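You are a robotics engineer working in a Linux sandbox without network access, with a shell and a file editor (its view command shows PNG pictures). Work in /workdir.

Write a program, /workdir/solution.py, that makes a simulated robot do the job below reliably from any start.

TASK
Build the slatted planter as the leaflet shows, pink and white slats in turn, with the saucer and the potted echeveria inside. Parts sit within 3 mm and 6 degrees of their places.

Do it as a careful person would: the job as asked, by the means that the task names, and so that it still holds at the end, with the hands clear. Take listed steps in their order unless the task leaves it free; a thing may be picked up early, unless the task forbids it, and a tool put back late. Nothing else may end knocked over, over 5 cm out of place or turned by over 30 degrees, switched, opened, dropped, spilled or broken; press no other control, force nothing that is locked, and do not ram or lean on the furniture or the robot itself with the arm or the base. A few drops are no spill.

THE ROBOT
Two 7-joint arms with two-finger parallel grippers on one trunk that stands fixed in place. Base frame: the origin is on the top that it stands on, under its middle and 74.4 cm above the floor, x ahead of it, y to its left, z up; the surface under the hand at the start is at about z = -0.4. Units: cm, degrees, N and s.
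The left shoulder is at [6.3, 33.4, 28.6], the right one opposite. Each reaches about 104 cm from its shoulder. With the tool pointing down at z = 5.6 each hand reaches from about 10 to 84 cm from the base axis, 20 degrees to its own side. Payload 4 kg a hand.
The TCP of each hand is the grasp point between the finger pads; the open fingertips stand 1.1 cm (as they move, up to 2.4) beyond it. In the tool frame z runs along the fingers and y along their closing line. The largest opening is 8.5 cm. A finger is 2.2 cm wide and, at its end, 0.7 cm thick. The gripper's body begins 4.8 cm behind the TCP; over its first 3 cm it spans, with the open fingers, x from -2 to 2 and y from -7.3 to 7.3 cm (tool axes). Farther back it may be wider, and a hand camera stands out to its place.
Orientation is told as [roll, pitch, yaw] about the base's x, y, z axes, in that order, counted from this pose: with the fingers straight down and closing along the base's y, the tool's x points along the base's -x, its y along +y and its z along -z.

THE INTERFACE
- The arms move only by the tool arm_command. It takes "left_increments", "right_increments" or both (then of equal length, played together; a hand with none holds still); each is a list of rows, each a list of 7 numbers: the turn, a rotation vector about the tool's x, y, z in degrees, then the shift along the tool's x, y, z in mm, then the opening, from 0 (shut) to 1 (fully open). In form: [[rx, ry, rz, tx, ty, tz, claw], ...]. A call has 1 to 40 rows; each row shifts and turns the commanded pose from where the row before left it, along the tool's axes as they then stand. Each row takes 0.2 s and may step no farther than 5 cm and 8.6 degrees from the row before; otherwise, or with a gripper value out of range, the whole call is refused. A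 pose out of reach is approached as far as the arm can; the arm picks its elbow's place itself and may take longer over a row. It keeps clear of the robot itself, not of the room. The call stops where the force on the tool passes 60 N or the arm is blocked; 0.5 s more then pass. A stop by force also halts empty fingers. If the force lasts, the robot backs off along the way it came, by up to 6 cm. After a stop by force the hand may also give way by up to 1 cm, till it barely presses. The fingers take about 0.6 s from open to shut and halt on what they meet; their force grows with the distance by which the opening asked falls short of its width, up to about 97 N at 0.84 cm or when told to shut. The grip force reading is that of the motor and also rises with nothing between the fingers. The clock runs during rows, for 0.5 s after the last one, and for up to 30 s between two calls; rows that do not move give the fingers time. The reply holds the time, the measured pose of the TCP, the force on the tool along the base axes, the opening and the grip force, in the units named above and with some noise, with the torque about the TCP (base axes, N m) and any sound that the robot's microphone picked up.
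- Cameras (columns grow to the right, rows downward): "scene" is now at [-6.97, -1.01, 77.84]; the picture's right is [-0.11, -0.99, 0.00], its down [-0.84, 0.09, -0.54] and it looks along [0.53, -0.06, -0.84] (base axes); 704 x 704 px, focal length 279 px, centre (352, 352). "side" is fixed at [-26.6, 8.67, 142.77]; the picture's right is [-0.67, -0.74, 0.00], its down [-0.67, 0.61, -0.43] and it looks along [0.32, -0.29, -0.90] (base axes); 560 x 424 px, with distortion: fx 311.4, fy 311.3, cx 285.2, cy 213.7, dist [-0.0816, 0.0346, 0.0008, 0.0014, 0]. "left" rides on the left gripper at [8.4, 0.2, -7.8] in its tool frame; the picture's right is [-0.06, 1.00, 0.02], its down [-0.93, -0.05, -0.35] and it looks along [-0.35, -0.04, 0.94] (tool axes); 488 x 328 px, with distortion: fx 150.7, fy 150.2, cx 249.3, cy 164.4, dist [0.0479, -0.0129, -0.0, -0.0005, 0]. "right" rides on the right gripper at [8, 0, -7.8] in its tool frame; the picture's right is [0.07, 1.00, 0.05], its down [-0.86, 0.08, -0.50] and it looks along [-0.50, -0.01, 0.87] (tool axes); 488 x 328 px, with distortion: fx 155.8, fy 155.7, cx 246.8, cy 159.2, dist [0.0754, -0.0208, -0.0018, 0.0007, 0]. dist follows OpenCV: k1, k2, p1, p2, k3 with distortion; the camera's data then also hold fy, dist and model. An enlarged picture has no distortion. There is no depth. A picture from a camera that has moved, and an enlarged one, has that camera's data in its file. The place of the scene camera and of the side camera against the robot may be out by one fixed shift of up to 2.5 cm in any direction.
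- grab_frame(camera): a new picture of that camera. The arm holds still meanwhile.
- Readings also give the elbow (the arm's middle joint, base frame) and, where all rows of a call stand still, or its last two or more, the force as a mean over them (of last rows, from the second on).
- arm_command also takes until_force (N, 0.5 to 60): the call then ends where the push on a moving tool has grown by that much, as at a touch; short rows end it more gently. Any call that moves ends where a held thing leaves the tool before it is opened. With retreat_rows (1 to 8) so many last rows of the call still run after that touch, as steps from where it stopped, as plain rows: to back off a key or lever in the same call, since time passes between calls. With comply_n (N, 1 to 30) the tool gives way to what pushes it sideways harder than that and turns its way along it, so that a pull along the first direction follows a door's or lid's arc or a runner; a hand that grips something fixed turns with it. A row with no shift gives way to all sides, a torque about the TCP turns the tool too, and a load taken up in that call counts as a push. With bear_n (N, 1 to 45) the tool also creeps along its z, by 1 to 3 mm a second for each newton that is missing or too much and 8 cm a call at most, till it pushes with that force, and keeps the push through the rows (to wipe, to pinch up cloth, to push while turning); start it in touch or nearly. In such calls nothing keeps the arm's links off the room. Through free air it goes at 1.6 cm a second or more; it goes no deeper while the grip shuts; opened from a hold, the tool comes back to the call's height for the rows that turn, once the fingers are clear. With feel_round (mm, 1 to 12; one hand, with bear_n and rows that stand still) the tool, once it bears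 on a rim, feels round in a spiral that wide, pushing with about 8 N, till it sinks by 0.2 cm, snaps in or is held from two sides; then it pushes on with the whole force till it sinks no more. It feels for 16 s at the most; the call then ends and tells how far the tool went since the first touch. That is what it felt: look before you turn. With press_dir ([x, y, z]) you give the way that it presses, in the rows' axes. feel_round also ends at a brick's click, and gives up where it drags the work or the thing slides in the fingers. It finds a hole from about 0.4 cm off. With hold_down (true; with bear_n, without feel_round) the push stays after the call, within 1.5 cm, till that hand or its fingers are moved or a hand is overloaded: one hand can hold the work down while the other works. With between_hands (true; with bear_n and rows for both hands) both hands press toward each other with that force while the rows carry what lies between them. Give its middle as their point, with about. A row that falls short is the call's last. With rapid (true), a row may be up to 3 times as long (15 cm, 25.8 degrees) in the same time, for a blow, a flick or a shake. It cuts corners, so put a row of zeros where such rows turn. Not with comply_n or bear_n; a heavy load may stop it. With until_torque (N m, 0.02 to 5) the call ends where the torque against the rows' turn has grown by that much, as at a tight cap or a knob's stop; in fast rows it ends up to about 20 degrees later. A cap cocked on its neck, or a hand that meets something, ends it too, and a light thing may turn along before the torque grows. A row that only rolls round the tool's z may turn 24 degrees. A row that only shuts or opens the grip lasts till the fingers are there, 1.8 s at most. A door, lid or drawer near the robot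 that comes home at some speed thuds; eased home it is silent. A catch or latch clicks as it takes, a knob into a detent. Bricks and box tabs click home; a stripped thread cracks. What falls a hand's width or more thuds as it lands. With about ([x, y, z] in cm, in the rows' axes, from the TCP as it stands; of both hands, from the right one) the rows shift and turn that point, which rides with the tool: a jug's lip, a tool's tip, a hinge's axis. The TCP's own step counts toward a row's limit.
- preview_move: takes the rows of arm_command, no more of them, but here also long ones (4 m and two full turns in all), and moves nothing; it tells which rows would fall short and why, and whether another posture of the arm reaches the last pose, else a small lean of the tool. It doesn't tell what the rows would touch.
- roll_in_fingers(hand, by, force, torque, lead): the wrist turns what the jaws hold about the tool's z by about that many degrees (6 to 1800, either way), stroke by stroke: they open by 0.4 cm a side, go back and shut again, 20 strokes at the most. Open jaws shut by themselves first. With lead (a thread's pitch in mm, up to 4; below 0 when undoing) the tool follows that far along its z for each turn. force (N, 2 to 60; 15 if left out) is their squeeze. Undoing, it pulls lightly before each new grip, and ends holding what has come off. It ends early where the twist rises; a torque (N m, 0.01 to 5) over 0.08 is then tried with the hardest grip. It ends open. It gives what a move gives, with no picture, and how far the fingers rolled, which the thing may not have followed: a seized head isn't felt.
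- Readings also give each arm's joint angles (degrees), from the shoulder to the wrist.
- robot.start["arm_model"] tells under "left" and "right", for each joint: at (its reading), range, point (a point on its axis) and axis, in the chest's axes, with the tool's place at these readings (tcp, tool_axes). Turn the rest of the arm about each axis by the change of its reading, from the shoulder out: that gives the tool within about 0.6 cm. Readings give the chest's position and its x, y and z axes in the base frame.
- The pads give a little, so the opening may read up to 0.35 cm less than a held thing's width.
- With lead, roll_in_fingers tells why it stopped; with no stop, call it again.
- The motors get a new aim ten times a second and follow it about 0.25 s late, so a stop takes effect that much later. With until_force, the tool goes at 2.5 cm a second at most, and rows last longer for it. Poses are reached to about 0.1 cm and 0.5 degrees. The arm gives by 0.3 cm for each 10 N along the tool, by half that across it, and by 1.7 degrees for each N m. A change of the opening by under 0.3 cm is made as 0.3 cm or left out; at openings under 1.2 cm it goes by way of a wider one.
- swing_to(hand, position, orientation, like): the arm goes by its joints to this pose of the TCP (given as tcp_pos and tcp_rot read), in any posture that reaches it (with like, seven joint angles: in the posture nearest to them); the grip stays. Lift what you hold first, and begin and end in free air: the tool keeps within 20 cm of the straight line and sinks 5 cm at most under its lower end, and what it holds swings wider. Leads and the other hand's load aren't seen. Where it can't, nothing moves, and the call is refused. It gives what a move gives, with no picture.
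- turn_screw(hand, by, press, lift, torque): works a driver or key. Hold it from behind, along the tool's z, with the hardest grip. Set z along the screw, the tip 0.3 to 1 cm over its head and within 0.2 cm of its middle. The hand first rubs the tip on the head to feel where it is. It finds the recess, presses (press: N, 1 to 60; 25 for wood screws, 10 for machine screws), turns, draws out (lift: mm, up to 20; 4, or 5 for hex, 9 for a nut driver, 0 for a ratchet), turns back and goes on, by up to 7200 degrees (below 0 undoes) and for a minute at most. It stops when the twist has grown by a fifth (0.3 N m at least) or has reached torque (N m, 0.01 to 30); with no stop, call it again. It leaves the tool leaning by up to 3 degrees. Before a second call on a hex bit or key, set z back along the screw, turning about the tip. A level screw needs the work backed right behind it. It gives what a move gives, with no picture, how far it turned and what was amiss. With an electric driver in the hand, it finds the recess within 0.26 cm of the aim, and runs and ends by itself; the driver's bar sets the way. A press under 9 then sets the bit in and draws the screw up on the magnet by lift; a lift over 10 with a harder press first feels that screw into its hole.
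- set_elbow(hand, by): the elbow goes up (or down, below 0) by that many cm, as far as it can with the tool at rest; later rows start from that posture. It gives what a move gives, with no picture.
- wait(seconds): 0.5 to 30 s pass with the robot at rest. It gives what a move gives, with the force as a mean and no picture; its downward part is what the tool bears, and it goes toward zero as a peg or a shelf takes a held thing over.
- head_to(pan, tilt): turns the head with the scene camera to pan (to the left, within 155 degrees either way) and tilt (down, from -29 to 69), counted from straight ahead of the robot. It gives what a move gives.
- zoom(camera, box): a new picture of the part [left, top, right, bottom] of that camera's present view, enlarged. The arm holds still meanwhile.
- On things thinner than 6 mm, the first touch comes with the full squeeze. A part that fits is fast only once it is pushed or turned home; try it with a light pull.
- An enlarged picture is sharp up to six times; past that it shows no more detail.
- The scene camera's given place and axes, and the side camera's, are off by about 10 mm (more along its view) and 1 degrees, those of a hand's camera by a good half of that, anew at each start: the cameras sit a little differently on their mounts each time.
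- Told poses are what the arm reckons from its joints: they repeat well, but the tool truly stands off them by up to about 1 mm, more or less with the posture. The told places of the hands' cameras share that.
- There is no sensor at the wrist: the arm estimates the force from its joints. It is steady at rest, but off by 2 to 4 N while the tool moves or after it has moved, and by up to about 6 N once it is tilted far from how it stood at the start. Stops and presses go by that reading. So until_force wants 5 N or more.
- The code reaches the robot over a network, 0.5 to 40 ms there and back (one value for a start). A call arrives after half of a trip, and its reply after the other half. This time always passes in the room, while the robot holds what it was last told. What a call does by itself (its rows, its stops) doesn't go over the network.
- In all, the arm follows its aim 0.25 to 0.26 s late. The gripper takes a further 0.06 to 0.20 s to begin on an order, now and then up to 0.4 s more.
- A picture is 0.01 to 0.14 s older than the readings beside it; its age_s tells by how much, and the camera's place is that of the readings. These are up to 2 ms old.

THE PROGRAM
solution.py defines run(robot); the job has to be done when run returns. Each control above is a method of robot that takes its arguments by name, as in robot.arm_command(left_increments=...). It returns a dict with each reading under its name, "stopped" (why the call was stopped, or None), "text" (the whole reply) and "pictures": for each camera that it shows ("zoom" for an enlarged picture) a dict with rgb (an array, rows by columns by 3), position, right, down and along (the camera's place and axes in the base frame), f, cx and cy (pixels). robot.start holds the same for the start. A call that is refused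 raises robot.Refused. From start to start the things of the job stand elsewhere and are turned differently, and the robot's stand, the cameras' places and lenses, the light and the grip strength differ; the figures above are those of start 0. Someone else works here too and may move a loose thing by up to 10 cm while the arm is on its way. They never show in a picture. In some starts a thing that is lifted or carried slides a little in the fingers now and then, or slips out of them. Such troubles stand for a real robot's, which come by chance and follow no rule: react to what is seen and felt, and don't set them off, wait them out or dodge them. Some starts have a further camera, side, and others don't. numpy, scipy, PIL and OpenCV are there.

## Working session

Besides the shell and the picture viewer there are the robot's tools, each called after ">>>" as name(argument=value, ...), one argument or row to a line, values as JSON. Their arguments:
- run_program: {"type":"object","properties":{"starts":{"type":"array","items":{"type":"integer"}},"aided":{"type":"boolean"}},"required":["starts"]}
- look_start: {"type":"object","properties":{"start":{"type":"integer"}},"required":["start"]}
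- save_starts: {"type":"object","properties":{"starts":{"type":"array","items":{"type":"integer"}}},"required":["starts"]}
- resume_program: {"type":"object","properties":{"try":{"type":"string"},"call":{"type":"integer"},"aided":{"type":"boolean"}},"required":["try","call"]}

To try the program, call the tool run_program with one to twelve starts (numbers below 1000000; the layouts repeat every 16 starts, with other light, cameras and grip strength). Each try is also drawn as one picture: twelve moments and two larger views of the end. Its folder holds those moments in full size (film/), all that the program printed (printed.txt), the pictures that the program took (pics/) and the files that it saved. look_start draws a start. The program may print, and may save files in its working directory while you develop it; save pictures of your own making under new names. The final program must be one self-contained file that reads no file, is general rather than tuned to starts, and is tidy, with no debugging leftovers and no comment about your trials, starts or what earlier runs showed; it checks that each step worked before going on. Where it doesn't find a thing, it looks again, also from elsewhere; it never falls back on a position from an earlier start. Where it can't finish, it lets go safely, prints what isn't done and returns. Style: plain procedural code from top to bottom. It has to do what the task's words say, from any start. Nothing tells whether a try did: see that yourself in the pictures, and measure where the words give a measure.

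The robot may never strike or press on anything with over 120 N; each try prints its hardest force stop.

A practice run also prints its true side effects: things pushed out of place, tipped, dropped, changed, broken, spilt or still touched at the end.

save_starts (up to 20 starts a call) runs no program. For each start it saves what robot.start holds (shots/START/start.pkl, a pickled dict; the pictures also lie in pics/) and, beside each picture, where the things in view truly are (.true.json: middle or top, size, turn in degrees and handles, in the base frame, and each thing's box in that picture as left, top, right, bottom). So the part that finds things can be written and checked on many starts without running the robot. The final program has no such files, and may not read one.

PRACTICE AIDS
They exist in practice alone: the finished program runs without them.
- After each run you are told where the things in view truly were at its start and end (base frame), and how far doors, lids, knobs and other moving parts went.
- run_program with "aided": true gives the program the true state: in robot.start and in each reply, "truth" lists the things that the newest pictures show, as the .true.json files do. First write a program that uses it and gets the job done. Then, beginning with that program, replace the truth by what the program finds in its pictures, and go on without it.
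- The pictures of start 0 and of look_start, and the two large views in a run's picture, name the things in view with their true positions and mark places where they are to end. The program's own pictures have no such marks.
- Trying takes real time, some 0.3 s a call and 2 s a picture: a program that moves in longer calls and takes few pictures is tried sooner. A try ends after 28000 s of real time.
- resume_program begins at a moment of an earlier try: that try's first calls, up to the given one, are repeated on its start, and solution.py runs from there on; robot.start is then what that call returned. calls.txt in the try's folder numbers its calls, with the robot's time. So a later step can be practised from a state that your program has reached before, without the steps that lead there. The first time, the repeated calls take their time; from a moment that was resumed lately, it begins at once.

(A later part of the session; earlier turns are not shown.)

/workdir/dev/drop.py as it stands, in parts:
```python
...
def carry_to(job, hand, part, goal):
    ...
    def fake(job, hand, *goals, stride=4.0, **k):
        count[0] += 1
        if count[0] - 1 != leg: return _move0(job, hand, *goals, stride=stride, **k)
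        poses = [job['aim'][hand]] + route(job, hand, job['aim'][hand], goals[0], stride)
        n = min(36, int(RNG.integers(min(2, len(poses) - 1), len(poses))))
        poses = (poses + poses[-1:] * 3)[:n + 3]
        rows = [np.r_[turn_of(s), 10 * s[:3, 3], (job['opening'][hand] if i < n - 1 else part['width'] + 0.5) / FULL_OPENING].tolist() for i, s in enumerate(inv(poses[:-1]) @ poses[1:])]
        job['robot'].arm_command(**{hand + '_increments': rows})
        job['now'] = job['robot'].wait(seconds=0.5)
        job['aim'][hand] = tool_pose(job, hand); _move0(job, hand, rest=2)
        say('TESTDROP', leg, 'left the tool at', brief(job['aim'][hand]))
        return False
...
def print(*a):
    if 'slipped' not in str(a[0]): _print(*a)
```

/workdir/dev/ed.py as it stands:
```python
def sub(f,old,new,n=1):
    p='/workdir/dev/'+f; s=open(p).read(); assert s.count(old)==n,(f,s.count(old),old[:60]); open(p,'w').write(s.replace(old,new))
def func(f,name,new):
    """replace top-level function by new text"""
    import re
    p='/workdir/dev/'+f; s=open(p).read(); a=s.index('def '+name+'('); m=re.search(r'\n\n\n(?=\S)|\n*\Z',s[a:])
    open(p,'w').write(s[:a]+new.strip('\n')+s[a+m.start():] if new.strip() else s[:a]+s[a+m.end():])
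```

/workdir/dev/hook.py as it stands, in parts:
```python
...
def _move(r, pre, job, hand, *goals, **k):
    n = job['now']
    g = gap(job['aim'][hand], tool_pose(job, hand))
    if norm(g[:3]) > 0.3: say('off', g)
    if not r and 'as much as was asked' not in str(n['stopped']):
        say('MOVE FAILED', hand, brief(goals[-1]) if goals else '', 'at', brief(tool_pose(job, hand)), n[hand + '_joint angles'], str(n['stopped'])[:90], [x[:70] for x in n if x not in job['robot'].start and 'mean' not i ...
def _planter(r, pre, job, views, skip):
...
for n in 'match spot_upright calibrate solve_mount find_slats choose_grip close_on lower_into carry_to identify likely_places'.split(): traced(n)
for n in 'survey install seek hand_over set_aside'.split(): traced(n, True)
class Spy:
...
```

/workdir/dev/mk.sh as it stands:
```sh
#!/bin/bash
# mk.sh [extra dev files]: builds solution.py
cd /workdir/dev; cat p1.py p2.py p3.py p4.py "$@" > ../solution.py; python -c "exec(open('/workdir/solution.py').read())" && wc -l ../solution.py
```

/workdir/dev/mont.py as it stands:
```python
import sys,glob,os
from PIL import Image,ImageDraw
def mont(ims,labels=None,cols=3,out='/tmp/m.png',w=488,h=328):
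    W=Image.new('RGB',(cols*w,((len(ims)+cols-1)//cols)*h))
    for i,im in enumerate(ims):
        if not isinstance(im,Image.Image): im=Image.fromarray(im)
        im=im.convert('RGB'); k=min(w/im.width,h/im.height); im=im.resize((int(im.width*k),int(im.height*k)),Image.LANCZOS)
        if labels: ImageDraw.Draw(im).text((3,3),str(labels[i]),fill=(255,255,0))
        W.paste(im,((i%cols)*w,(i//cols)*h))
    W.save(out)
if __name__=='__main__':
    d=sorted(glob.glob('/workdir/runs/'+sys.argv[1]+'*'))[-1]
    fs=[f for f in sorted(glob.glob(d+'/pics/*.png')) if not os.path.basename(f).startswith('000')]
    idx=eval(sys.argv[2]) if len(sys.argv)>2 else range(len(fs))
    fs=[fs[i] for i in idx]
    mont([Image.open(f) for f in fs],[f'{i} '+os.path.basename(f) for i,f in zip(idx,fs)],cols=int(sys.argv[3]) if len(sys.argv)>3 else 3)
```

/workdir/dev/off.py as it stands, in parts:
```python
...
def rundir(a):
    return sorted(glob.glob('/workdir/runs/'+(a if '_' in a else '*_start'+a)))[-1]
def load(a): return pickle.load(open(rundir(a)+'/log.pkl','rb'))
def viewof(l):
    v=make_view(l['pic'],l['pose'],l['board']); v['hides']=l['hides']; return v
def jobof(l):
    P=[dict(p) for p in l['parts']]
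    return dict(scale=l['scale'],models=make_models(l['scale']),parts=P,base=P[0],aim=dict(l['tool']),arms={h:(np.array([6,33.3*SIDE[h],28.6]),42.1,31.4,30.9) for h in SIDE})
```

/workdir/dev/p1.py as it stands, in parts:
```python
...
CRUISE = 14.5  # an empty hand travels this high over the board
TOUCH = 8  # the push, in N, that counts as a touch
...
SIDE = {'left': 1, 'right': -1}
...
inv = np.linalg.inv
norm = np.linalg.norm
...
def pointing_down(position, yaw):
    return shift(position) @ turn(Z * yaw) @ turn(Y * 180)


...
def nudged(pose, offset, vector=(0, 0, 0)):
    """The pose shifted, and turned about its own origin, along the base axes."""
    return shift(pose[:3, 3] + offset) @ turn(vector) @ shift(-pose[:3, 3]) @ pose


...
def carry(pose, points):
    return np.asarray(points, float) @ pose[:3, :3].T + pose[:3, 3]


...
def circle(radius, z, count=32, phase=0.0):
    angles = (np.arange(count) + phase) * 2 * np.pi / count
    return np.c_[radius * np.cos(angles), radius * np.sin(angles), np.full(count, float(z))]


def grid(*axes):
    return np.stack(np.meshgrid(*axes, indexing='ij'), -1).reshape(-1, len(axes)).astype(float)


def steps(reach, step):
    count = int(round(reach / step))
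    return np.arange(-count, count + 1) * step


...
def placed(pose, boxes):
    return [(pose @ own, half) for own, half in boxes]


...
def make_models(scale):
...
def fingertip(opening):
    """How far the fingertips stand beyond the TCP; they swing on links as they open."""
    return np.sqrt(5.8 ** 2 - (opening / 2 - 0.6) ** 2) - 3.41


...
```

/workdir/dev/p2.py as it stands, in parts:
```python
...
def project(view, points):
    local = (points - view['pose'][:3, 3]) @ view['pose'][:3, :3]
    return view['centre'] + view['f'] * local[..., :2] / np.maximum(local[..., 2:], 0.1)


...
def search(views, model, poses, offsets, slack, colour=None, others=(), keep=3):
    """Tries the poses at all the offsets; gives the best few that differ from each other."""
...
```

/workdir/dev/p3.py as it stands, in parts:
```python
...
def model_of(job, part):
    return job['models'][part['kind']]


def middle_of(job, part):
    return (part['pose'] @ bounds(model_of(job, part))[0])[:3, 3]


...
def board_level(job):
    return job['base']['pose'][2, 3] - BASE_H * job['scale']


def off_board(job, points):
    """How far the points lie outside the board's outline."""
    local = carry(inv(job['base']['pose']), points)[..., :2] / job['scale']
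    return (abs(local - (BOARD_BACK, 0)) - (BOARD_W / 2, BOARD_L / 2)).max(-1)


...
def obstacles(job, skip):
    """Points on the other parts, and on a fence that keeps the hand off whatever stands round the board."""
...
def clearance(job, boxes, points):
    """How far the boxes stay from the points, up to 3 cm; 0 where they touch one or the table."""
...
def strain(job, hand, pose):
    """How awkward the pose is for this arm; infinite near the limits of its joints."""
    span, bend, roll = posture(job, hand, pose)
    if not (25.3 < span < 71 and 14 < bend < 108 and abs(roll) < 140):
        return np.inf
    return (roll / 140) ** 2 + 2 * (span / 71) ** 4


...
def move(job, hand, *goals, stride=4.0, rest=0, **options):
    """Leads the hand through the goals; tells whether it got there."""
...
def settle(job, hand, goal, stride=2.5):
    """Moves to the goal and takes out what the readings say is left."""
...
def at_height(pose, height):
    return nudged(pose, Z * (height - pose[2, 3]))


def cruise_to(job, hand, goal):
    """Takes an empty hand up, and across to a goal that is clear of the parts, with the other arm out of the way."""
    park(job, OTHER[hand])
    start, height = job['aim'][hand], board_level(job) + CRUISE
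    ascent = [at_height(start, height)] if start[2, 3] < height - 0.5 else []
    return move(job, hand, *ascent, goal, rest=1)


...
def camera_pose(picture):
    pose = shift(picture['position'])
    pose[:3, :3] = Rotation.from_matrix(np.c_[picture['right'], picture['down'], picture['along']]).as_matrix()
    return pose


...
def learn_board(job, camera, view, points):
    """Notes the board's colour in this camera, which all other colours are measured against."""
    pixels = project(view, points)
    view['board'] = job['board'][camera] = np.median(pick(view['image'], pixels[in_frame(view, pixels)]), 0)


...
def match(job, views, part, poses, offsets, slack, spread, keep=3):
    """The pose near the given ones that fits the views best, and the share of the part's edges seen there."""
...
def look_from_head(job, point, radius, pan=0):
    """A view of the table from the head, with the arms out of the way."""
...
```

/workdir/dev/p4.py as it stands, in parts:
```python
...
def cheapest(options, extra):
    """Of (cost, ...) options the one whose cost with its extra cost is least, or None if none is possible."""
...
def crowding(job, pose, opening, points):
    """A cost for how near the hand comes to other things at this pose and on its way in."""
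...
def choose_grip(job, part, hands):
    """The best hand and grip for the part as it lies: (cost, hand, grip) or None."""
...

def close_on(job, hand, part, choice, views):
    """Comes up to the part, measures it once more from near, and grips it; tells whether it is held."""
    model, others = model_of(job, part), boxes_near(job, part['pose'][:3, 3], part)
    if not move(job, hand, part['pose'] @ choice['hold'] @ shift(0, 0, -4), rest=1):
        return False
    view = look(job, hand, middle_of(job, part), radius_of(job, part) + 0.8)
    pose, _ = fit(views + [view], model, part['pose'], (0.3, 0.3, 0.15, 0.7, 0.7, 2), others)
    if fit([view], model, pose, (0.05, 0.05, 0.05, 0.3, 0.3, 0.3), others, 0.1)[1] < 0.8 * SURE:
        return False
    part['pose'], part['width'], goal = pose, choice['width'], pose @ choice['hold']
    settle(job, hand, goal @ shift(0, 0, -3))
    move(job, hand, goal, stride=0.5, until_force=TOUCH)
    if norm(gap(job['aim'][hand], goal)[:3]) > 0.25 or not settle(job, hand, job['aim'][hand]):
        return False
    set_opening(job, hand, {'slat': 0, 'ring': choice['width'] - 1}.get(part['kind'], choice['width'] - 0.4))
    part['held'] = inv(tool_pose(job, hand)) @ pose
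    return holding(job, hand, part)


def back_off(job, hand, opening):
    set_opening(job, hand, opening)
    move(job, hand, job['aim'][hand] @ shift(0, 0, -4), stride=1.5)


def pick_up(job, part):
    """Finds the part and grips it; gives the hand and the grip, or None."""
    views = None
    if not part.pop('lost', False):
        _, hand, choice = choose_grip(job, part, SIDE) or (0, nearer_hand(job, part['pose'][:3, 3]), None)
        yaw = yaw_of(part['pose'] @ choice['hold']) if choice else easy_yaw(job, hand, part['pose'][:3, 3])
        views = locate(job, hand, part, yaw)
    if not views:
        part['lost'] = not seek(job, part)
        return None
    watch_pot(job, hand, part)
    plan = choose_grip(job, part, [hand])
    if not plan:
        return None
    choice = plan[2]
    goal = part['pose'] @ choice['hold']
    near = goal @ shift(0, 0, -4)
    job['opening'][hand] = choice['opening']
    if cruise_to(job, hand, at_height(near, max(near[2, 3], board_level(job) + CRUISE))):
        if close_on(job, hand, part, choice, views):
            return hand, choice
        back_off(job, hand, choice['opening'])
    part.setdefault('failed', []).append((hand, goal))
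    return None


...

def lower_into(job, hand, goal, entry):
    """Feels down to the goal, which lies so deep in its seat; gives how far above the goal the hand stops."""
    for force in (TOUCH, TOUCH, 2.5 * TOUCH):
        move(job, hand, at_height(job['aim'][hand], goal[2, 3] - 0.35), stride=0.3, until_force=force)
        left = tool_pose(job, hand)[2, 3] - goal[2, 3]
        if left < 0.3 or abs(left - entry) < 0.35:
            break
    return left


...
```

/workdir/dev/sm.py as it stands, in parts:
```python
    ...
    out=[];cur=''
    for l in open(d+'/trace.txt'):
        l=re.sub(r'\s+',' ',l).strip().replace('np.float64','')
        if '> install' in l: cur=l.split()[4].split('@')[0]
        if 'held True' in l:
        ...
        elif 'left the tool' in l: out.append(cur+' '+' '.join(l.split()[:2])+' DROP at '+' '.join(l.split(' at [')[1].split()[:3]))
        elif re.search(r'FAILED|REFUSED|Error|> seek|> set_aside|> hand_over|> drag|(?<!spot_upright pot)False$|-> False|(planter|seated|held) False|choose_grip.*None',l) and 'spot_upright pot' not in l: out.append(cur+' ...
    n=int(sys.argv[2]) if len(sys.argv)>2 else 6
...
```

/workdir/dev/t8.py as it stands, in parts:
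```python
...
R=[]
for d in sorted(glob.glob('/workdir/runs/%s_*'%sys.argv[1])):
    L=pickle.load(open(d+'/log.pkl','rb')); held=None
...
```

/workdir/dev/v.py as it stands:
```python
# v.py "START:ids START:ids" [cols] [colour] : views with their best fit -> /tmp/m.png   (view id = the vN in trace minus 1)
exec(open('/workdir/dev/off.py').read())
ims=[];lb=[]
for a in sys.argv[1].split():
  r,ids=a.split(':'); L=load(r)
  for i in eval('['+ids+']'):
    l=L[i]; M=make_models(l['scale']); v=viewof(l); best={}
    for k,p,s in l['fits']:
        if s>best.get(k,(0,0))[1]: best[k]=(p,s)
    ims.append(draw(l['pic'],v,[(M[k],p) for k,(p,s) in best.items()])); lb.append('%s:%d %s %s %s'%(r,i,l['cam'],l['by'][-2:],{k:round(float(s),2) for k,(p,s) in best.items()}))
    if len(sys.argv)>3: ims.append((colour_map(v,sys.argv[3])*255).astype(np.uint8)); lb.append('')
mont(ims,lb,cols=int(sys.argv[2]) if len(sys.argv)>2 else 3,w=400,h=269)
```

```bash
cd /workdir/dev && cat > sd.py <<'E'
# sd.py RUNNO: one line per install with its event letters
import sys,glob,re
tot=ok=0
for d in sorted(glob.glob('/workdir/runs/%s_*'%sys.argv[1]),key=lambda d:int(d.split('start')[1])):
    out=[];ev='';cur=''
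    for l in open(d+'/trace.txt'):
        l=re.sub(r'\s+',' ',l).strip()
        if '> install' in l: cur=l.split()[1]+' '+l.split()[4].split('@')[0]; ev=''
        elif 'TESTDROP' in l: ev+='d'
        elif 'left the tool' in l: ev+='D'
        elif 'MOVE FAILED' in l: ev+='!'
        elif 'REFUSED' in l: ev+='R'
        elif '> seek' in l: ev+='s'
        elif '> set_aside' in l: ev+='a'
        elif '> hand_over' in l: ev+='h'
        elif '> drag' in l: ev+='g'
        elif '> make_room' in l: ev+='m'
        elif 'close_on' in l: ev+='c' if 'True' in l else 'C'
        elif 'seated False' in l: ev+='U'
        elif re.search(r'choose_grip.*None',l) and not ev.endswith('N'): ev+='N'
        elif 'lower_into' in l and abs(float(l.split()[-1]))>.3: ev+='j'
        elif 'Error' in l: out.append(l)
        elif re.match(r'\S+ \S+ install',l):
            good='True' in l; tot+=1; ok+=good
            if not good or not re.fullmatch(r's?c([dD]s(ca)?c(hc)?)*',ev): out.append('%s %s %s%s'%(cur,ev,l.split()[1],'' if good else ' FAIL'))
    print(d.split('_')[-1],' | '.join(out))
print(ok,'of',tot)
E
python sd.py 014
```

```text
start200 v51 slat/pink cdscaDscacachc v84
start201 
start202 v17 saucer/blue cdsCsc v39 | v54 slat/pink cdsCchcjjjjjjjjaschcjjjjjjjjacjjjjjjjjacjjjjjjjjacjjjjjjjjaschcjjjjjjjjacjjjjjjjja v274 FAIL | v274 slat/pink cdscjjjjjjjjaschcjjjjjjjjacjjjjjjjjaschcjjjjjjjjacjjjjjjjjacjjj v454 | v477 slat/white cdsN v505 FAIL | v505 slat/white scdsCschc v538 | v538 slat/white cdsN v565 FAIL | v586 ring/wood cdscj v604 | v604 pot/clay cdascjUsDcascacasca!!!!s!!!N v673 FAIL
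start203 v53 slat/pink cdsCchDschc v81 | v133 slat/white cdsNs v207 FAIL | v207 slat/white Ns v241 FAIL
start204 v63 slat/pink cdschcjjj v90
start205 v85 slat/pink cdsN v112 FAIL
start206 v157 ring/wood cdsN v184 FAIL | v184 pot/clay cds v192 FAIL
start207 v66 slat/pink cda!schc v86 | v101 slat/white cdsN v128 FAIL
78 of 88
```

```bash
cd /workdir/dev && python v.py "202:21,22,27,33,37,38,52,58,72" 3; sed -n '/v17 .*> install/,/v76 /p' ../runs/014_start202/trace.txt | grep -v -E "match|likely|spot_up" | sed 's/  */ /g' | cut -c1-170 | head -70
```

```text
 84.7 v17 > install saucer/blue@[46.45 -1.3 2.01]
 84.7 v17 choose_grip saucer/blue@[46.45 -1.3 2.01] -> (2.65 left grip([ 0. 0. -1.1 0. -0. 0. ] w5.48 o7.1 build)) cpu5
 95.6 v17 off [-0.3 -0.01 -0.03 0.1 0.1 -0.23]
 96.9 v18 off [-0.33 -0.07 -0.02 0. 0.3 -0.13]
 96.9 v19 choose_grip saucer/blue@[46.48 -1.33 2.11] -> (2.66 left grip([ 0. 0. -1.1 0. -0. 0. ] w5.48 o7.1 build)) cpu4
 102.1 v19 off [-0.3 0. -0. -0.28 0.04 -0.48]
 103.2 v19 off [-0.4 -0.03 -0.07 0.02 0.44 -0.28]
 104.2 v20 off [-0.39 -0. 0.01 -0.3 0.24 -0.29]
 111.9 v20 close_on left saucer/blue@[46.48 -1.33 2.11] -> True 
 115.7 v20 TESTDROP 0 left the tool at [ 46.49 -1.33 6.72 -0.79 179.5 1.26]
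 115.7 v20 carry_to left saucer/blue@[46.46 -1.31 1.99] -> False 
 118.1 v20 > seek saucer/blue@[46.55 -1.25 5.65]
 129.9 v23 seek saucer/blue@[46.55 -1.25 5.65] -> True 
 129.9 v23 choose_grip saucer/blue@[46.85 -1.5 1.89] -> (2.56 right grip([ 0. 0. -1.1 0. -0. 15. ] w5.48 o7.1 build)) cpu2
 137.0 v25 choose_grip saucer/blue@[46.83 -1.46 1.91] -> (2.55 right grip([ 0. 0. -1.1 0. -0. 15. ] w5.48 o7.1 build)) 
 141.0 v26 close_on right saucer/blue@[46.83 -1.46 1.91] -> False 
 143.1 v26 choose_grip saucer/blue@[46.83 -1.46 1.91] -> (3.10 left grip([ 0. 0. -1.1 0. -0. 0. ] w5.48 o7.1 build)) cpu3
 156.2 v28 > seek saucer/blue@[46.83 -1.46 1.91]
 157.9 v28 off [-0.03 -0.09 -0.29 0.3 -0.1 -0.16]
 175.0 v31 seek saucer/blue@[46.83 -1.46 1.91] -> True 
 175.0 v31 choose_grip saucer/blue@[45.43 6.68 2.1 ] -> (1.37 left grip([ 0. -0. -1.1 -0. -0. -120. ] w5.48 o7.1 build)) cpu3
 181.2 v33 choose_grip saucer/blue@[45.44 6.67 1.99] -> (1.41 left grip([ 0. -0. -1.1 -0. -0. -120. ] w5.48 o7.1 build)) cpu4
 195.5 v34 close_on left saucer/blue@[45.44 6.67 1.99] -> True 
 198.4 v34 carry_to left saucer/blue@[45.44 6.68 2.01] -> True 
 198.4 v35 held True change [-0.02 0. -0.01 -0.13 0.01 0. ] shares [0.92 0.92 0.93 0.58] w 5.49 17.9 TRUE-EST [-0.01 0.02 0.02] tilt 1
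 199.4 v36 held True change [ 0.01 0.03 -0. 0.02 0.01 0.01] shares [0.93 0.91 0.9 0.93] w 5.49 18.1 TRUE-EST [-0.06 0.03 0.06] tilt 1
 199.4 v37 planter True [0. 0. 0.] [0.97 0.97]
 204.7 v37 lower_into left -> -0.01 
 210.1 v39 planter True [ 0.02 0.04 -0.02] [0.97 0.97]
 210.1 v39 seated True [('[ 0.07 -0.03 -0.07 0.79 0.08 -0.13]', np.float64(0.88))] TRUE-EST [ 0.02 -0.05 -0.05] tilt 0
 210.1 v39 install saucer/blue@[46.45 -1.3 2.01] -> True cpu25
 210.1 v39 > install slat/pink@[30.42 23.07 3.66]
 210.1 v39 choose_grip slat/pink@[30.42 23.07 3.66] -> (0.73 left grip([ 0. 0. -3.2 0. -0. 0. ] w0.56 o2.5 build)) 
 214.7 v41 choose_grip slat/pink@[30.44 23.08 3.72] -> (0.74 left grip([ 0. 0. -3.2 0. -0. 0. ] w0.56 o2.5 build)) 
 225.8 v42 close_on left slat/pink@[30.44 23.08 3.72] -> True 
 229.8 v42 TESTDROP 0 left the tool at [ 30.42 23.08 15.14 -112.29 140.66 0.22]
 229.8 v42 carry_to left slat/pink@[30.45 23.08 3.71] -> False 
 232.2 v42 > seek slat/pink@[30.38 23.16 11.93]
 240.9 v46 identify slat/pink@[30.38 23.16 11.93] -> True cpu14
 240.9 v46 seek slat/pink@[30.38 23.16 11.93] -> True cpu16
 240.9 v46 choose_grip slat/pink@[30.47 23.11 3.68] -> (0.75 left grip([ 0. 0. -3.2 0. -0. 0. ] w0.56 o2.5 build)) 
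 258.2 v48 choose_grip slat/pink@[30.46 23.1 3.74] -> (0.74 left grip([ 0. 0. -3.2 0. -0. 0. ] w0.56 o2.5 build)) 
 269.6 v49 close_on left slat/pink@[30.46 23.1 3.74] -> True 
 274.3 v49 carry_to left slat/pink@[30.47 23.1 3.73] -> True 
 274.3 v50 held True change [-0. 0.03 0.34 -0.41 0. 0.2 ] shares [0.66] w 0.57 36.1 TRUE-EST [-0.06 -0.01 0.03] tilt 0
 275.9 v51 held True change [ 0. -0.02 0. -0.01 0. 0.07] shares [0.69] w 0.57 35.7 TRUE-EST [-0.01 -0.03 -0.02] tilt 0
 275.9 v52 planter True [-0. 0.01 -0.03] [0.98 0.98]
 281.2 v52 lower_into left -> -0.00 
 286.3 v54 planter True [ 0.1 0.03 -0.54] [0.9 0.9]
 286.3 v54 seated True [('[-0. 0.01 0.01 0.23 0.21 1.53]', np.float64(0.77))] TRUE-EST [-0.05 0.04 0.04] tilt 0
 286.3 v54 install slat/pink@[30.42 23.07 3.66] -> True cpu18
 286.3 v54 > install slat/pink@[29.54 19.25 3.66]
 286.3 v54 choose_grip slat/pink@[29.54 19.25 3.66] -> (0.63 left grip([ 0. 0. -3.2 0. -0. 0. ] w0.56 o2.5 build)) 
 291.4 v56 choose_grip slat/pink@[29.55 19.24 3.7 ] -> (0.62 left grip([ 0. 0. -3.2 0. -0. 0. ] w0.56 o2.5 build)) 
 302.8 v57 close_on left slat/pink@[29.55 19.24 3.7 ] -> True 
 307.6 v57 TESTDROP 1 left the tool at [ 27.54 6.74 10.3 -110.43 141.85 -0.72]
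 307.6 v57 carry_to left slat/pink@[29.58 19.24 3.72] -> False 
 310.0 v57 > seek slat/pink@[27.57 6.69 7.06]
 318.5 v61 identify slat/pink@[27.57 6.69 7.06] -> True cpu20
 318.5 v61 seek slat/pink@[27.57 6.69 7.06] -> True cpu23
 318.5 v61 choose_grip slat/pink@[24.97 14.04 0.08] -> (8.20 right grip([ 0. 2.1 -3.2 58.1 58.1 -75.7] w2.49 o4.1 pass)) 
 352.8 v63 choose_grip slat/pink@[24.97 13.97 0.01] -> (8.42 right grip([ 0. 1.9 -3.7 46.7 46.7 -80.9] w2.49 o4.1 pass)) 
 356.1 v63 off [-0.17 -0.1 -0.23 -0.18 0.23 0.15]
 364.6 v64 off [ 0.13 0.15 0.25 0.27 -0.66 0.4 ]
 364.6 v64 close_on right slat/pink@[24.97 13.97 0.01] -> False 
 367.4 v64 off [ 0.2 -0.1 -0.34 0.23 -0.14 0.4 ]
 367.4 v64 choose_grip slat/pink@[24.97 13.97 0.02] -> (8.92 right grip([ 0. 2.1 -3.2 58.1 58.1 -75.7] w2.49 o4.1 pass)) 
 369.9 v64 off [ 0.22 -0.05 -0.36 0.23 -0.36 0.19]
 371.4 v65 off [ 0.08 -0.11 -0.37 0.03 -0.31 0.19]
 371.4 v66 choose_grip slat/pink@[25.77 14.15 0.16] -> (7.64 right grip([ 0. 2.4 -1.7 69.3 69.3 -69.3] w2.49 o4.1 pass)) 
```

View /tmp/m.png

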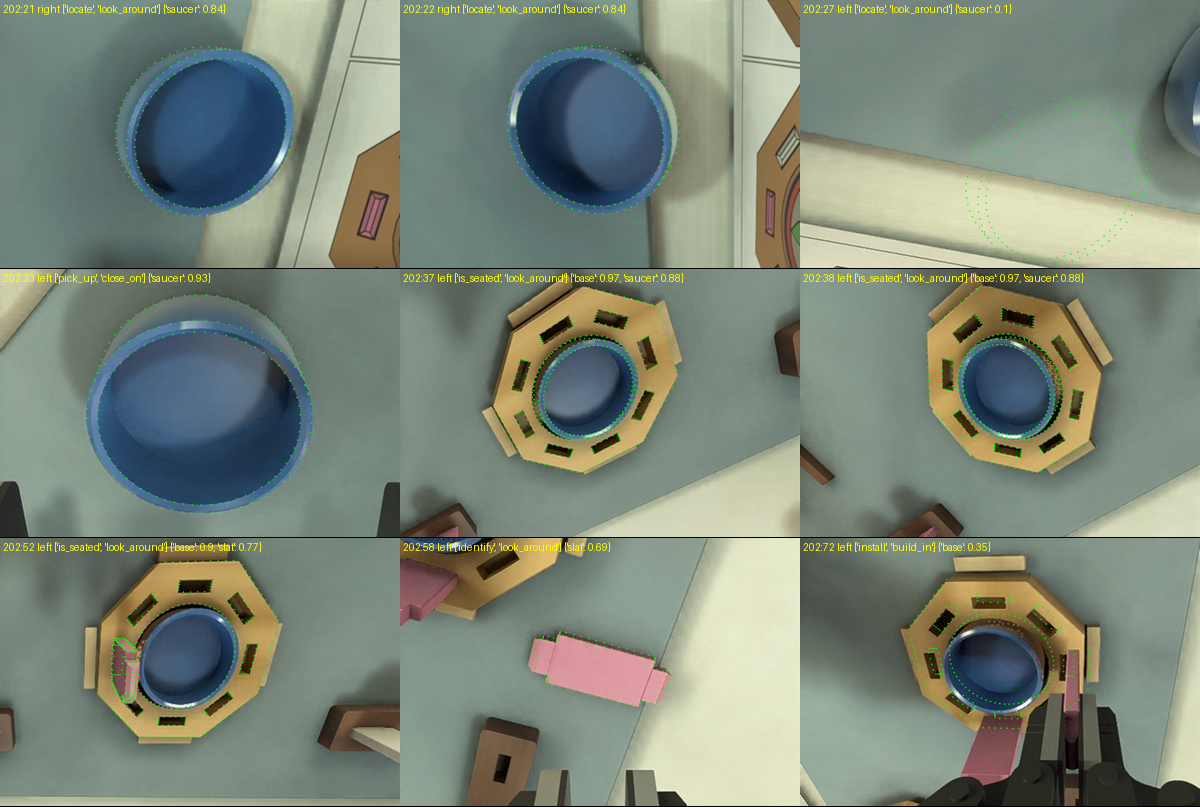

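```bash
cd /workdir/dev && cat > /tmp/t.py <<'E'
exec(open('/workdir/dev/off.py').read())
L=load('014_start202')
for i in range(56,76):
    l=L[i]; print(i,round(l['t']),l['cam'],l['by'][-2:],[(x['centre'],x['yaw']) for x in l['truth'] if x['name']=='planter base'],l['tool'][l['cam']][:3,3] if l['cam'] in SIDE else '',l['tool'][l['cam']][:3,2],l['tool'][l['cam']][:3,0])
E
python /tmp/t.py; grep -n -E "^ *(15[0-9]|16[0-9]|17[0-9])\b" ../runs/014_start202/calls.txt | head -3 | cut -c1-200
```

```text
56 294 left ['pick_up', 'close_on'] [([31.3, 5.7, 0.8], -103.0)] [29.5  19.16 10.89] [ 0. -0. -1.] [-0.2  -0.98  0.  ]
57 311 left ['pick_up', 'seek'] [([31.3, 5.7, 0.8], -103.0)] [27.55  9.72 21.91] [ 0. -0. -1.] [-0.02 -1.    0.  ]
58 316 left ['identify', 'look_around'] [([31.3, 5.7, 0.8], -103.0)] [24.95 12.51 14.41] [ 0.   -0.01 -1.  ] [ 0.07 -1.    0.01]
59 317 left ['identify', 'look_around'] [([31.3, 5.7, 0.8], -103.0)] [31.63 18.06 14.46] [ 0.   -0.01 -1.  ] [ 0.07 -1.    0.01]
60 318 left ['identify', 'look_around'] [([31.3, 5.7, 0.8], -103.0)] [17.68 17.1  14.4 ] [ 0. -0. -1.] [ 0.07 -1.    0.  ]
61 351 right ['locate', 'look_around'] [([31.3, 5.7, 0.8], -103.0)] [27.17  6.34 14.27] [-0. -0. -1.] [-0.97  0.23  0.  ]
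62 353 right ['locate', 'look_around'] [([31.3, 5.7, 0.8], -103.0)] [30.34 19.95 14.31] [-0. -0. -1.] [-0.97  0.23  0.  ]
63 356 right ['pick_up', 'close_on'] [([31.3, 5.7, 0.8], -103.0)] [19.08 14.92  5.  ] [ 0.51 -0.08 -0.86] [-0.83  0.21 -0.52]
64 370 right ['locate', 'look_around'] [([32.1, 6.5, 0.8], -105.0)] [27.54  6.21 14.1 ] [ 0.01  0.   -1.  ] [-0.98  0.22 -0.01]
65 371 right ['locate', 'look_around'] [([32.1, 6.5, 0.8], -105.0)] [30.5  19.8  14.09] [ 0.01  0.   -1.  ] [-0.98  0.22 -0.01]
66 374 right ['pick_up', 'close_on'] [([32.1, 6.5, 0.8], -105.0)] [24.19 14.17  6.14] [ 0.03  0.03 -1.  ] [-0.98  0.17 -0.02]
67 397 left ['install', 'hand_over'] [([32.1, 6.5, 0.8], -105.0)] [37.24  8.44 28.68] [ 0.   -0.5  -0.87] [ 1.   -0.01  0.  ]
68 398 left ['install', 'hand_over'] [([32.1, 6.5, 0.8], -105.0)] [37.32 18.96 22.74] [ 0.   -0.5  -0.87] [ 1. -0.  0.]
69 399 left ['hand_over', 'close_on'] [([32.1, 6.5, 0.8], -105.0)] [40.45 12.63 22.86] [-0.   -0.54 -0.84] [ 1.   -0.01 -0.  ]
70 423 left ['build_in', 'measure_held'] [([32.1, 6.5, 0.8], -105.0)] [27.67  6.56 19.6 ] [ 0.    0.01 -1.  ] [-0.23 -0.97 -0.01]
71 425 left ['build_in', 'measure_held'] [([32.1, 6.5, 0.8], -105.0)] [27.57  6.58  9.23] [ 0.    0.01 -1.  ] [-0.23 -0.97 -0.01]
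72 425 left ['install', 'build_in'] [([32.1, 6.5, 0.8], -105.0)] [27.57  6.58  9.23] [ 0.    0.01 -1.  ] [-0.23 -0.97 -0.01]
73 431 left ['build_in', 'measure_held'] [([32.1, 6.5, 0.8], -105.0)] [27.55  6.57  9.23] [ 0.01 -0.   -1.  ] [-0.22 -0.97 -0.  ]
74 432 left ['build_in', 'measure_held'] [([32.1, 6.5, 0.8], -105.0)] [27.53  6.69  9.21] [ 0.01 -0.   -1.  ] [-0.22 -0.97 -0.  ]
75 432 left ['install', 'build_in'] [([32.1, 6.5, 0.8], -105.0)] [27.53  6.69  9.21] [ 0.01 -0.   -1.  ] [-0.22 -0.97 -0.  ]
150:150 238.1 s zoom
151:151 239.4 s arm_command
152:152 239.4 s zoom
```

```bash
cd /workdir/dev && python v.py "202:61,62,63,64,65,66" 3; sed -n '/ 318.5 v61 .*choose_grip/,/v67 /p' ../runs/014_start202/trace.txt | sed 's/  */ /g' | cut -c1-170 | head -20; awk '$2>352 && $2<372' ../runs/014_start202/calls.txt | cut -c1-160
```

```text
 318.5 v61 choose_grip slat/pink@[24.97 14.04 0.08] -> (8.20 right grip([ 0. 2.1 -3.2 58.1 58.1 -75.7] w2.49 o4.1 pass)) 
 352.8 v63 match slat/pink@[24.97 14.04 0.08] -> ([ 24.97 13.97 0.01 65.79 -78.62 -80.02] 0.64) 
 352.8 v63 choose_grip slat/pink@[24.97 13.97 0.01] -> (8.42 right grip([ 0. 1.9 -3.7 46.7 46.7 -80.9] w2.49 o4.1 pass)) 
 356.1 v63 off [-0.17 -0.1 -0.23 -0.18 0.23 0.15]
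 364.6 v64 off [ 0.13 0.15 0.25 0.27 -0.66 0.4 ]
 364.6 v64 close_on right slat/pink@[24.97 13.97 0.01] -> False 
 367.4 v64 off [ 0.2 -0.1 -0.34 0.23 -0.14 0.4 ]
 367.4 v64 choose_grip slat/pink@[24.97 13.97 0.02] -> (8.92 right grip([ 0. 2.1 -3.2 58.1 58.1 -75.7] w2.49 o4.1 pass)) 
 369.9 v64 off [ 0.22 -0.05 -0.36 0.23 -0.36 0.19]
 371.4 v65 off [ 0.08 -0.11 -0.37 0.03 -0.31 0.19]
 371.4 v66 match slat/pink@[24.97 13.97 0.02] -> ([ 25.77 14.15 0.16 66.19 -76.58 -77.57] 0.84) 
 371.4 v66 choose_grip slat/pink@[25.77 14.15 0.16] -> (7.64 right grip([ 0. 2.4 -1.7 69.3 69.3 -69.3] w2.49 o4.1 pass)) 
 373.1 v66 off [ 0.15 -0.07 -0.38 0.32 -0.37 0.05]
 374.4 v66 off [ 0.22 -0.09 -0.4 0.22 -0.36 0.14]
 375.3 v67 off [ 0.22 -0.1 -0.39 0.07 -0.28 0.26]
219 352.8 s arm_command
220 352.8 s zoom
221 354.8 s arm_command
222 356.1 s arm_command
223 356.1 s zoom
224 357.0 s arm_command
225 357.9 s arm_command
226 358.8 s arm_command
227 360.5 s arm_command
228 361.4 s arm_command
229 362.4 s arm_command
230 363.3 s arm_command
231 364.6 s arm_command
232 366.3 s arm_command
233 367.4 s arm_command
234 369.9 s arm_command
235 369.9 s zoom
236 371.4 s arm_command
237 371.4 s zoom
```

View /tmp/m.png

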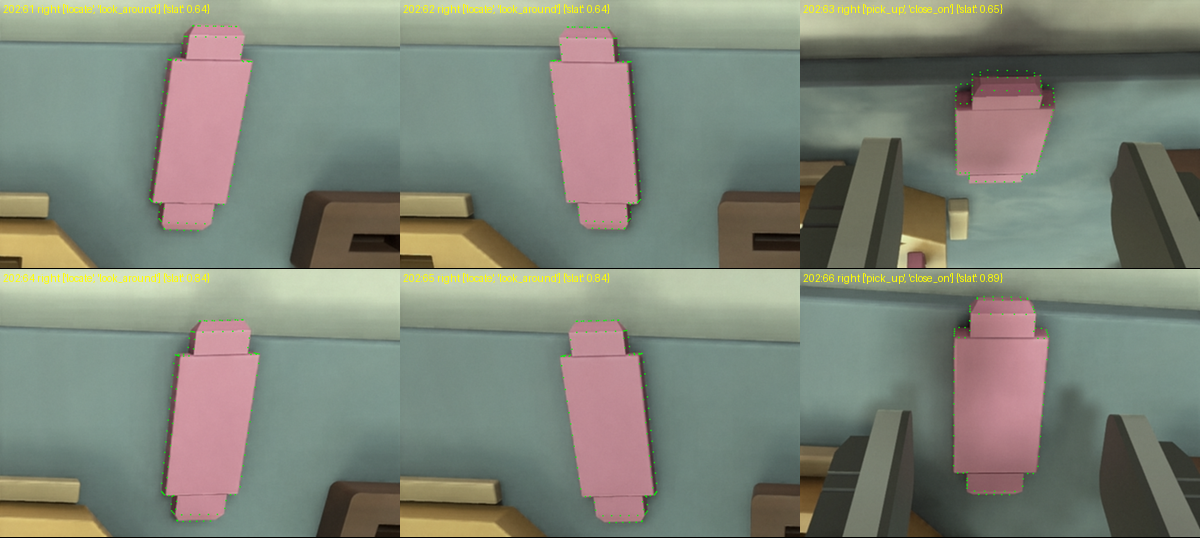

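```bash
cd /workdir/dev && python v.py "202:480,541,543 203:136,139,141 205:88,90 206:160,163 207:104,106" 3; sed -n '/v133 .*> install/,/v207 /p' ../runs/014_start203/trace.txt | grep -v -E "likely|spot_up|off" | sed 's/  */ /g' | cut -c1-150 | sed -n '4,24p'
```

```text
 747.1 v135 choose_grip slat/white@[ 22.4 -10.11 4.35] -> (0.71 right grip([ 0. -0. -3.2 -0. -0. -180. ] w0.57 o2.5 build)) 
 758.5 v136 close_on right slat/white@[ 22.4 -10.11 4.35] -> True 
 764.1 v136 TESTDROP 1 left the tool at [ 25.93 5.12 15.9 -169.51 -59.69 0.16]
 764.1 v136 carry_to right slat/white@[ 22.41 -10.11 4.36] -> False 
 766.5 v136 > seek slat/white@[25.98 5.21 12.62]
 777.2 v137 match slat/white@[25.98 5.21 12.62] -> ([ 25.31 25.85 0.86 10.23 125.49 120.16] 0.50) cpu3
 784.8 v140 match slat/white@[25.98 5.21 12.62] -> ([22.92 2.63 3.6 0. 0. 0. ] 0.00) cpu16
 784.8 v140 match slat/white@[25.98 5.21 12.62] -> ([22.92 2.63 3.6 0. 0. 0. ] 0.00) 
 784.8 v140 identify slat/white@[25.98 5.21 12.62] -> False cpu16
 812.1 v143 match slat/white@[25.98 5.21 12.62] -> ([ 29.63 -1.95 3.01 -87.04 -49.01 -145.31] 0.28) cpu12
 812.1 v143 match slat/white@[25.98 5.21 12.62] -> ([ 29.6 -1.99 2.87 -88.79 -49.91 -145.39] 0.26) 
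 812.1 v143 identify slat/white@[25.98 5.21 12.62] -> False cpu13
 829.6 v144 match slat/white@[25.98 5.21 12.62] -> ([27.81 26.33 0.86 89.54 -4.36 -2.26] 0.32) cpu3
 837.2 v147 match slat/white@[25.98 5.21 12.62] -> ([25.63 17.29 3.6 0. 0. 0. ] 0.00) cpu15
 837.2 v147 match slat/white@[25.98 5.21 12.62] -> ([25.63 17.29 3.6 0. 0. 0. ] 0.00) 
 837.2 v147 identify slat/white@[25.98 5.21 12.62] -> False cpu15
 861.2 v150 match slat/white@[25.98 5.21 12.62] -> ([ 20.72 -17.19 3.6 0. 0. 0. ] 0.00) cpu11
 861.2 v150 match slat/white@[25.98 5.21 12.62] -> ([ 20.72 -17.19 3.6 0. 0. 0. ] 0.00) 
 861.2 v150 identify slat/white@[25.98 5.21 12.62] -> False cpu11
 880.3 v151 match slat/white@[25.98 5.21 12.62] -> ([18.5 -4.3 0.82 89.05 3.61 0.36] 0.65) cpu2
 894.5 v154 match slat/white@[25.98 5.21 12.62] -> ([ 18.36 -4.26 0.95 -18.52 -117.34 -114.08] 0.50) cpu16
```

View /tmp/m.png

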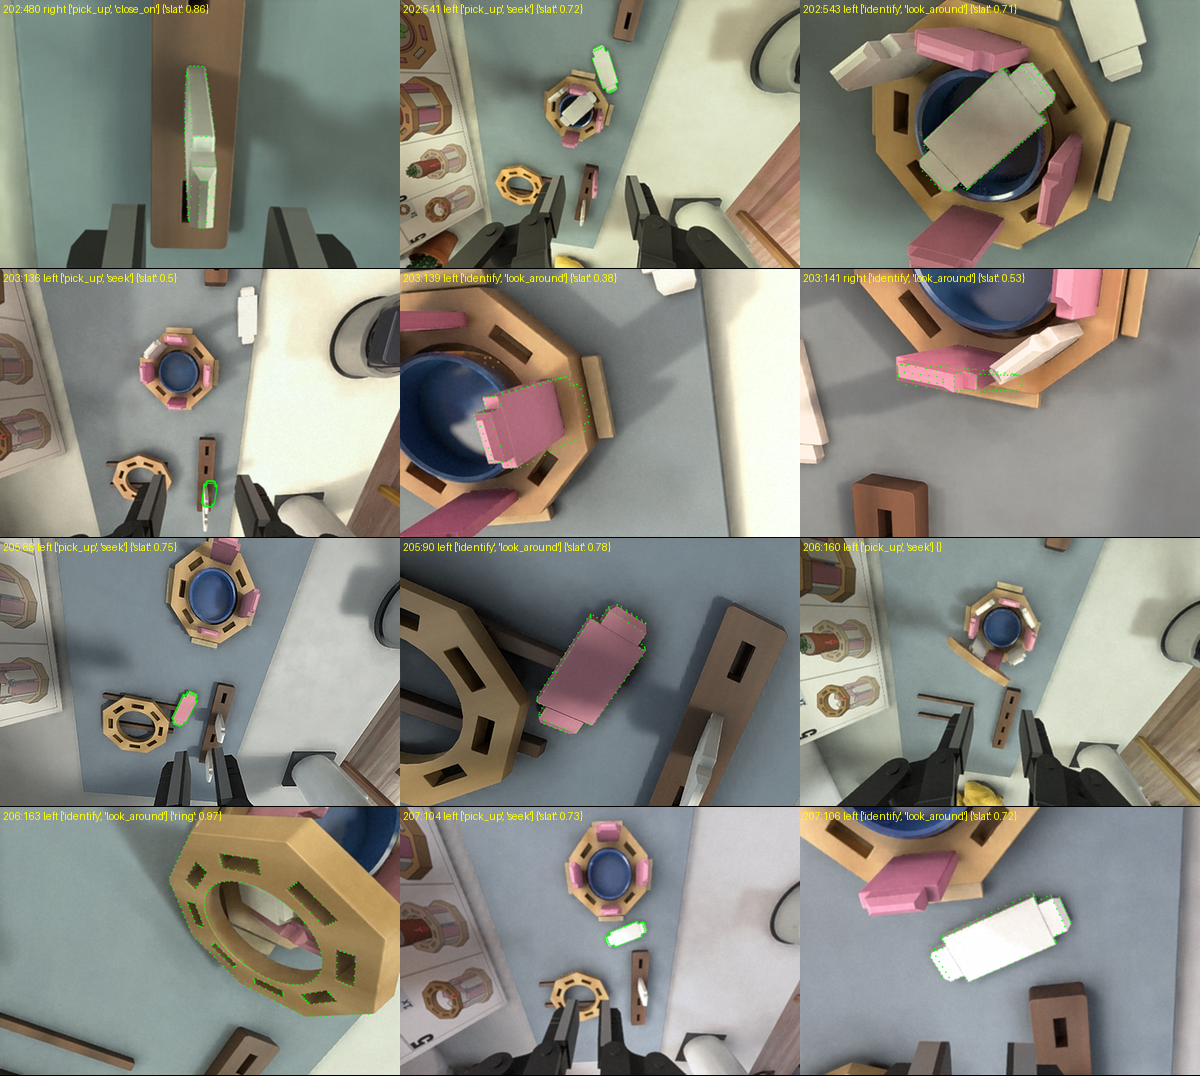

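```bash
cd /workdir/dev && cat > /tmp/t.py <<'E'
exec(open('/workdir/dev/off.py').read())
ims=[];lb=[]
def rect(l,frame,z,half=9,ppc=22):
    v=viewof(l); g=grid(np.linspace(half,-half,2*half*ppc),np.linspace(half,-half,2*half*ppc),[0])*l['scale']
    P=carry(frame,g); P[:,2]=z; px=project(v,P).reshape(2*half*ppc,2*half*ppc,2).astype(np.float32)
    im=cv2.remap(l['pic']['rgb'],px,None,cv2.INTER_CUBIC)
    for k in range(0,2*half+1):
        for j in range(0,2*half+1): cv2.circle(im,(k*ppc,j*ppc),1,(255,0,0) if half in (k,j) else (0,255,0),-1)
    return im
for r,i in (('014_start206',160),('014_start205',88),('013_start109',85)):
    L=load(r); l=L[i]; job=jobof(l); ring=[p for p in job['parts'] if p['kind']=='ring'][0]
    F=nudged(job['base']['pose'],ring['home'][:3,3]-job['base']['pose'][:3,3])
    ims.append(rect(l,F,board_level(job)+.9)); lb.append(r)
L=load('014_start202')
for i in (37,38,52):
    l=L[i]; job=jobof(l); ims.append(rect(l,job['base']['pose'],board_level(job)+.9)); lb.append(str(i))
mont(ims,lb,cols=3,w=396,h=396)
E
python /tmp/t.py
```

```text
(no output)
```

View /tmp/m.png

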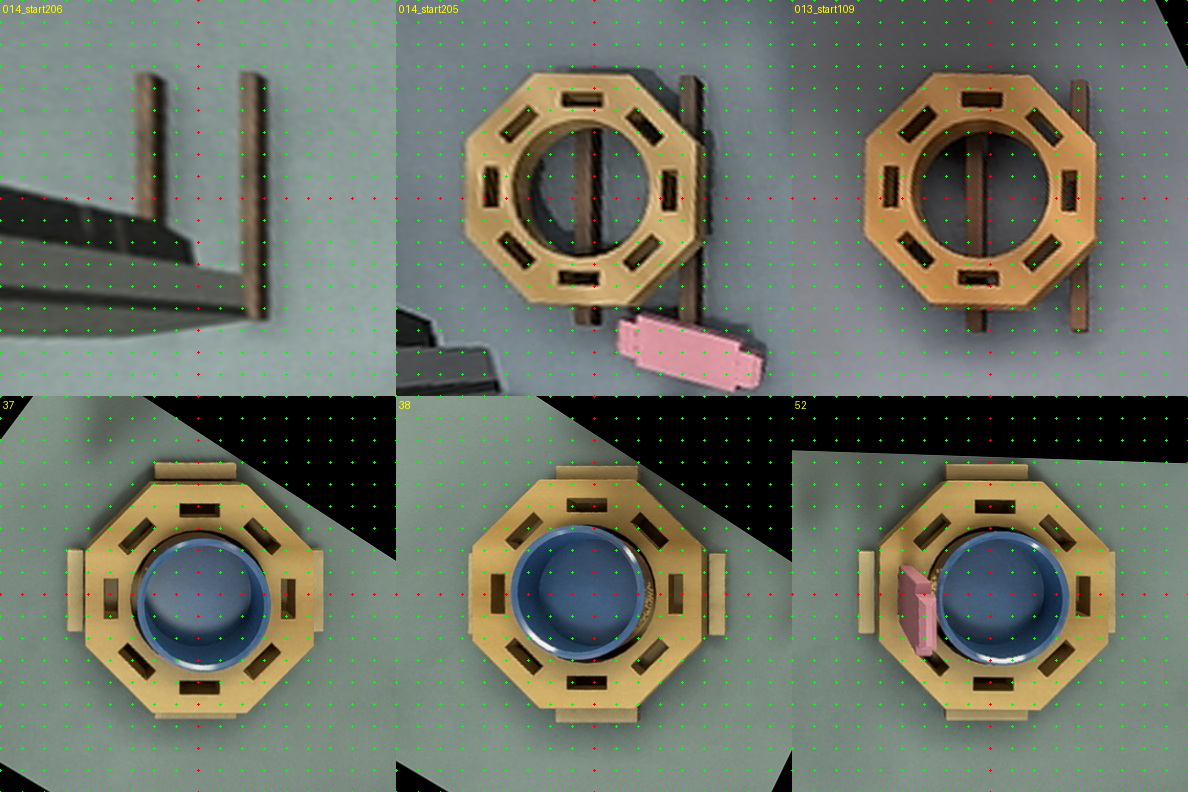

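```bash
cd /workdir/dev && cat > res.py <<'E'
# res.py RUN:VIEW ... : writes state.py (dev only) that restores the job as it was at that view; prints the call numbers
exec(open('/workdir/dev/off.py').read())
import base64,zlib
S={}
for a in sys.argv[1:]:
    r,i=a.split(':'); i=int(i); L=load(r); l=L[i]
    calls=[c.split() for c in open(rundir(r)+'/calls.txt') if c.split()[-1]=='zoom']
    errors={x['cam']:inv(camera_pose(x['pic']))@x['pose'] for x in L[:i+1]}
    for x in L[i+1:]:
        if x['cam']=='scene': errors['scene']=inv(camera_pose(x['pic']))@x['pose']
    board={x['cam']:x['board'] for x in L if x['board'] is not None}
    S[l['t']]=dict(parts=l['parts'],scale=l['scale'],errors=errors,board=board)
    print(rundir(r).split('/')[-1],'call',calls[i-len(L)][0],calls[i-len(L)][1],l['t'])
def plain(x):
    if isinstance(x,dict): return {k:plain(v) for k,v in x.items()}
    if isinstance(x,(list,tuple)): return [plain(v) for v in x]
    if isinstance(x,np.ndarray): return A(x)
    return x.item() if isinstance(x,np.generic) else x
class A:
    def __init__(s,x): s.x=x
    def __repr__(s): return 'np.array(%r)'%s.x.tolist()
open('/workdir/dev/state.py','w').write('''

STATES = %r
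def survey(job):
    s = STATES[min(STATES, key=lambda t: abs(t - job['now']['t']))]
    job.update(s, base=s['parts'][0], models=make_models(s['scale']))
    for p in job['parts']:
        p.pop('failed', None)
        if p['pose'][2, 3] > board_level(job) + 6 and p['kind'] == 'slat': p['first'] = p['lost'] = True
        if abs(p['pose'][2, 2]) < 0.99: p['first'] = True
    if 'scene' not in job['board']:
        view = look_from_head(job, 36 * X, 46); learn_board(job, 'scene', view, 35 * X + grid(steps(12, 0.5), steps(32, 0.5), [0]))
    job['loose'] = [id(p) for p in job['parts'] if 'seat' not in p]
_todo0 = still_to_do
def still_to_do(job):
    return [p for p in _todo0(job) if p.get('first') or id(p) not in job['loose']]
'''%plain(S))
E
python - <<'E'
from ed import *
sub('p4.py','''def pick_up(job, part):''','''def drag(job, part):
    """Draws a lying part that can't be gripped into the open with the shut fingertips; tells whether it could try."""
    points, model, middle = obstacles(job, part), model_of(job, part), middle_of(job, part)
    outside, options = carry(part['pose'], model['skin']), []
    for way in np.vstack([circle(length, 0, 24) for length in (2.5, 5, 8)]):
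        rooms = [clearance(job, placed(nudged(part['pose'], way * t + 0.3 * Z), model['boxes']), points)
                 for t in np.linspace(0.15, 1, 8)]
        if min(rooms) == 0 or off_board(job, middle + way) > -3:
            continue
        cost = norm(way) / 10 - rooms[-1] - min(10, norm((points - middle - way)[:, :2], axis=1).min()) / 2
        for along, yaw, hand in product(steps(2.4, 1.2), range(0, 360, 30), SIDE):
            spot = middle + along * part['pose'][:3, 2]
            spot[2] = outside[norm((outside - spot)[:, :2], axis=1) < 1.2, 2].max() + fingertip(0)
            pose = pointing_down(spot, yaw)
            options.append((cost + abs(along) + max(strain(job, hand, pose), strain(job, hand, nudged(pose, way))),
                            hand, pose, way))
    plan = cheapest(options, lambda hand, pose, way: max(crowding(job, nudged(pose, way * t), 0, points)
                                                         for t in np.linspace(0, 1, 5)))
    if plan:
        _, hand, pose, way = plan
        job['opening'][hand] = 0
        cruise_to(job, hand, at_height(pose, board_level(job) + CRUISE))
        settle(job, hand, nudged(pose, Z))
        move(job, hand, pose, stride=0.3, until_force=TOUCH)
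        move(job, hand, rest=4, bear_n=TOUCH)
        move(job, hand, nudged(job['aim'][hand], way), stride=0.4, bear_n=TOUCH)
        back_off(job, hand, 0)
        part['pose'] = nudged(part['pose'], way)
    return plan is not None


def pick_up(job, part):''')
sub('p4.py','''    if not plan:
        return None
    choice = plan[2]''','''    if not plan:
        if not choose_grip(job, part, SIDE):
            drag(job, part)
        return None
    choice = plan[2]''')
sub('hook.py',"hand_over set_aside'","hand_over set_aside drag'")
E
python res.py 014_start207:109 014_start205:93 && ./mk.sh hook.py state.py
```

```text
014_start207 call 411 611.4 611.4
014_start205 call 332 483.8 483.8
1530 ../solution.py
```

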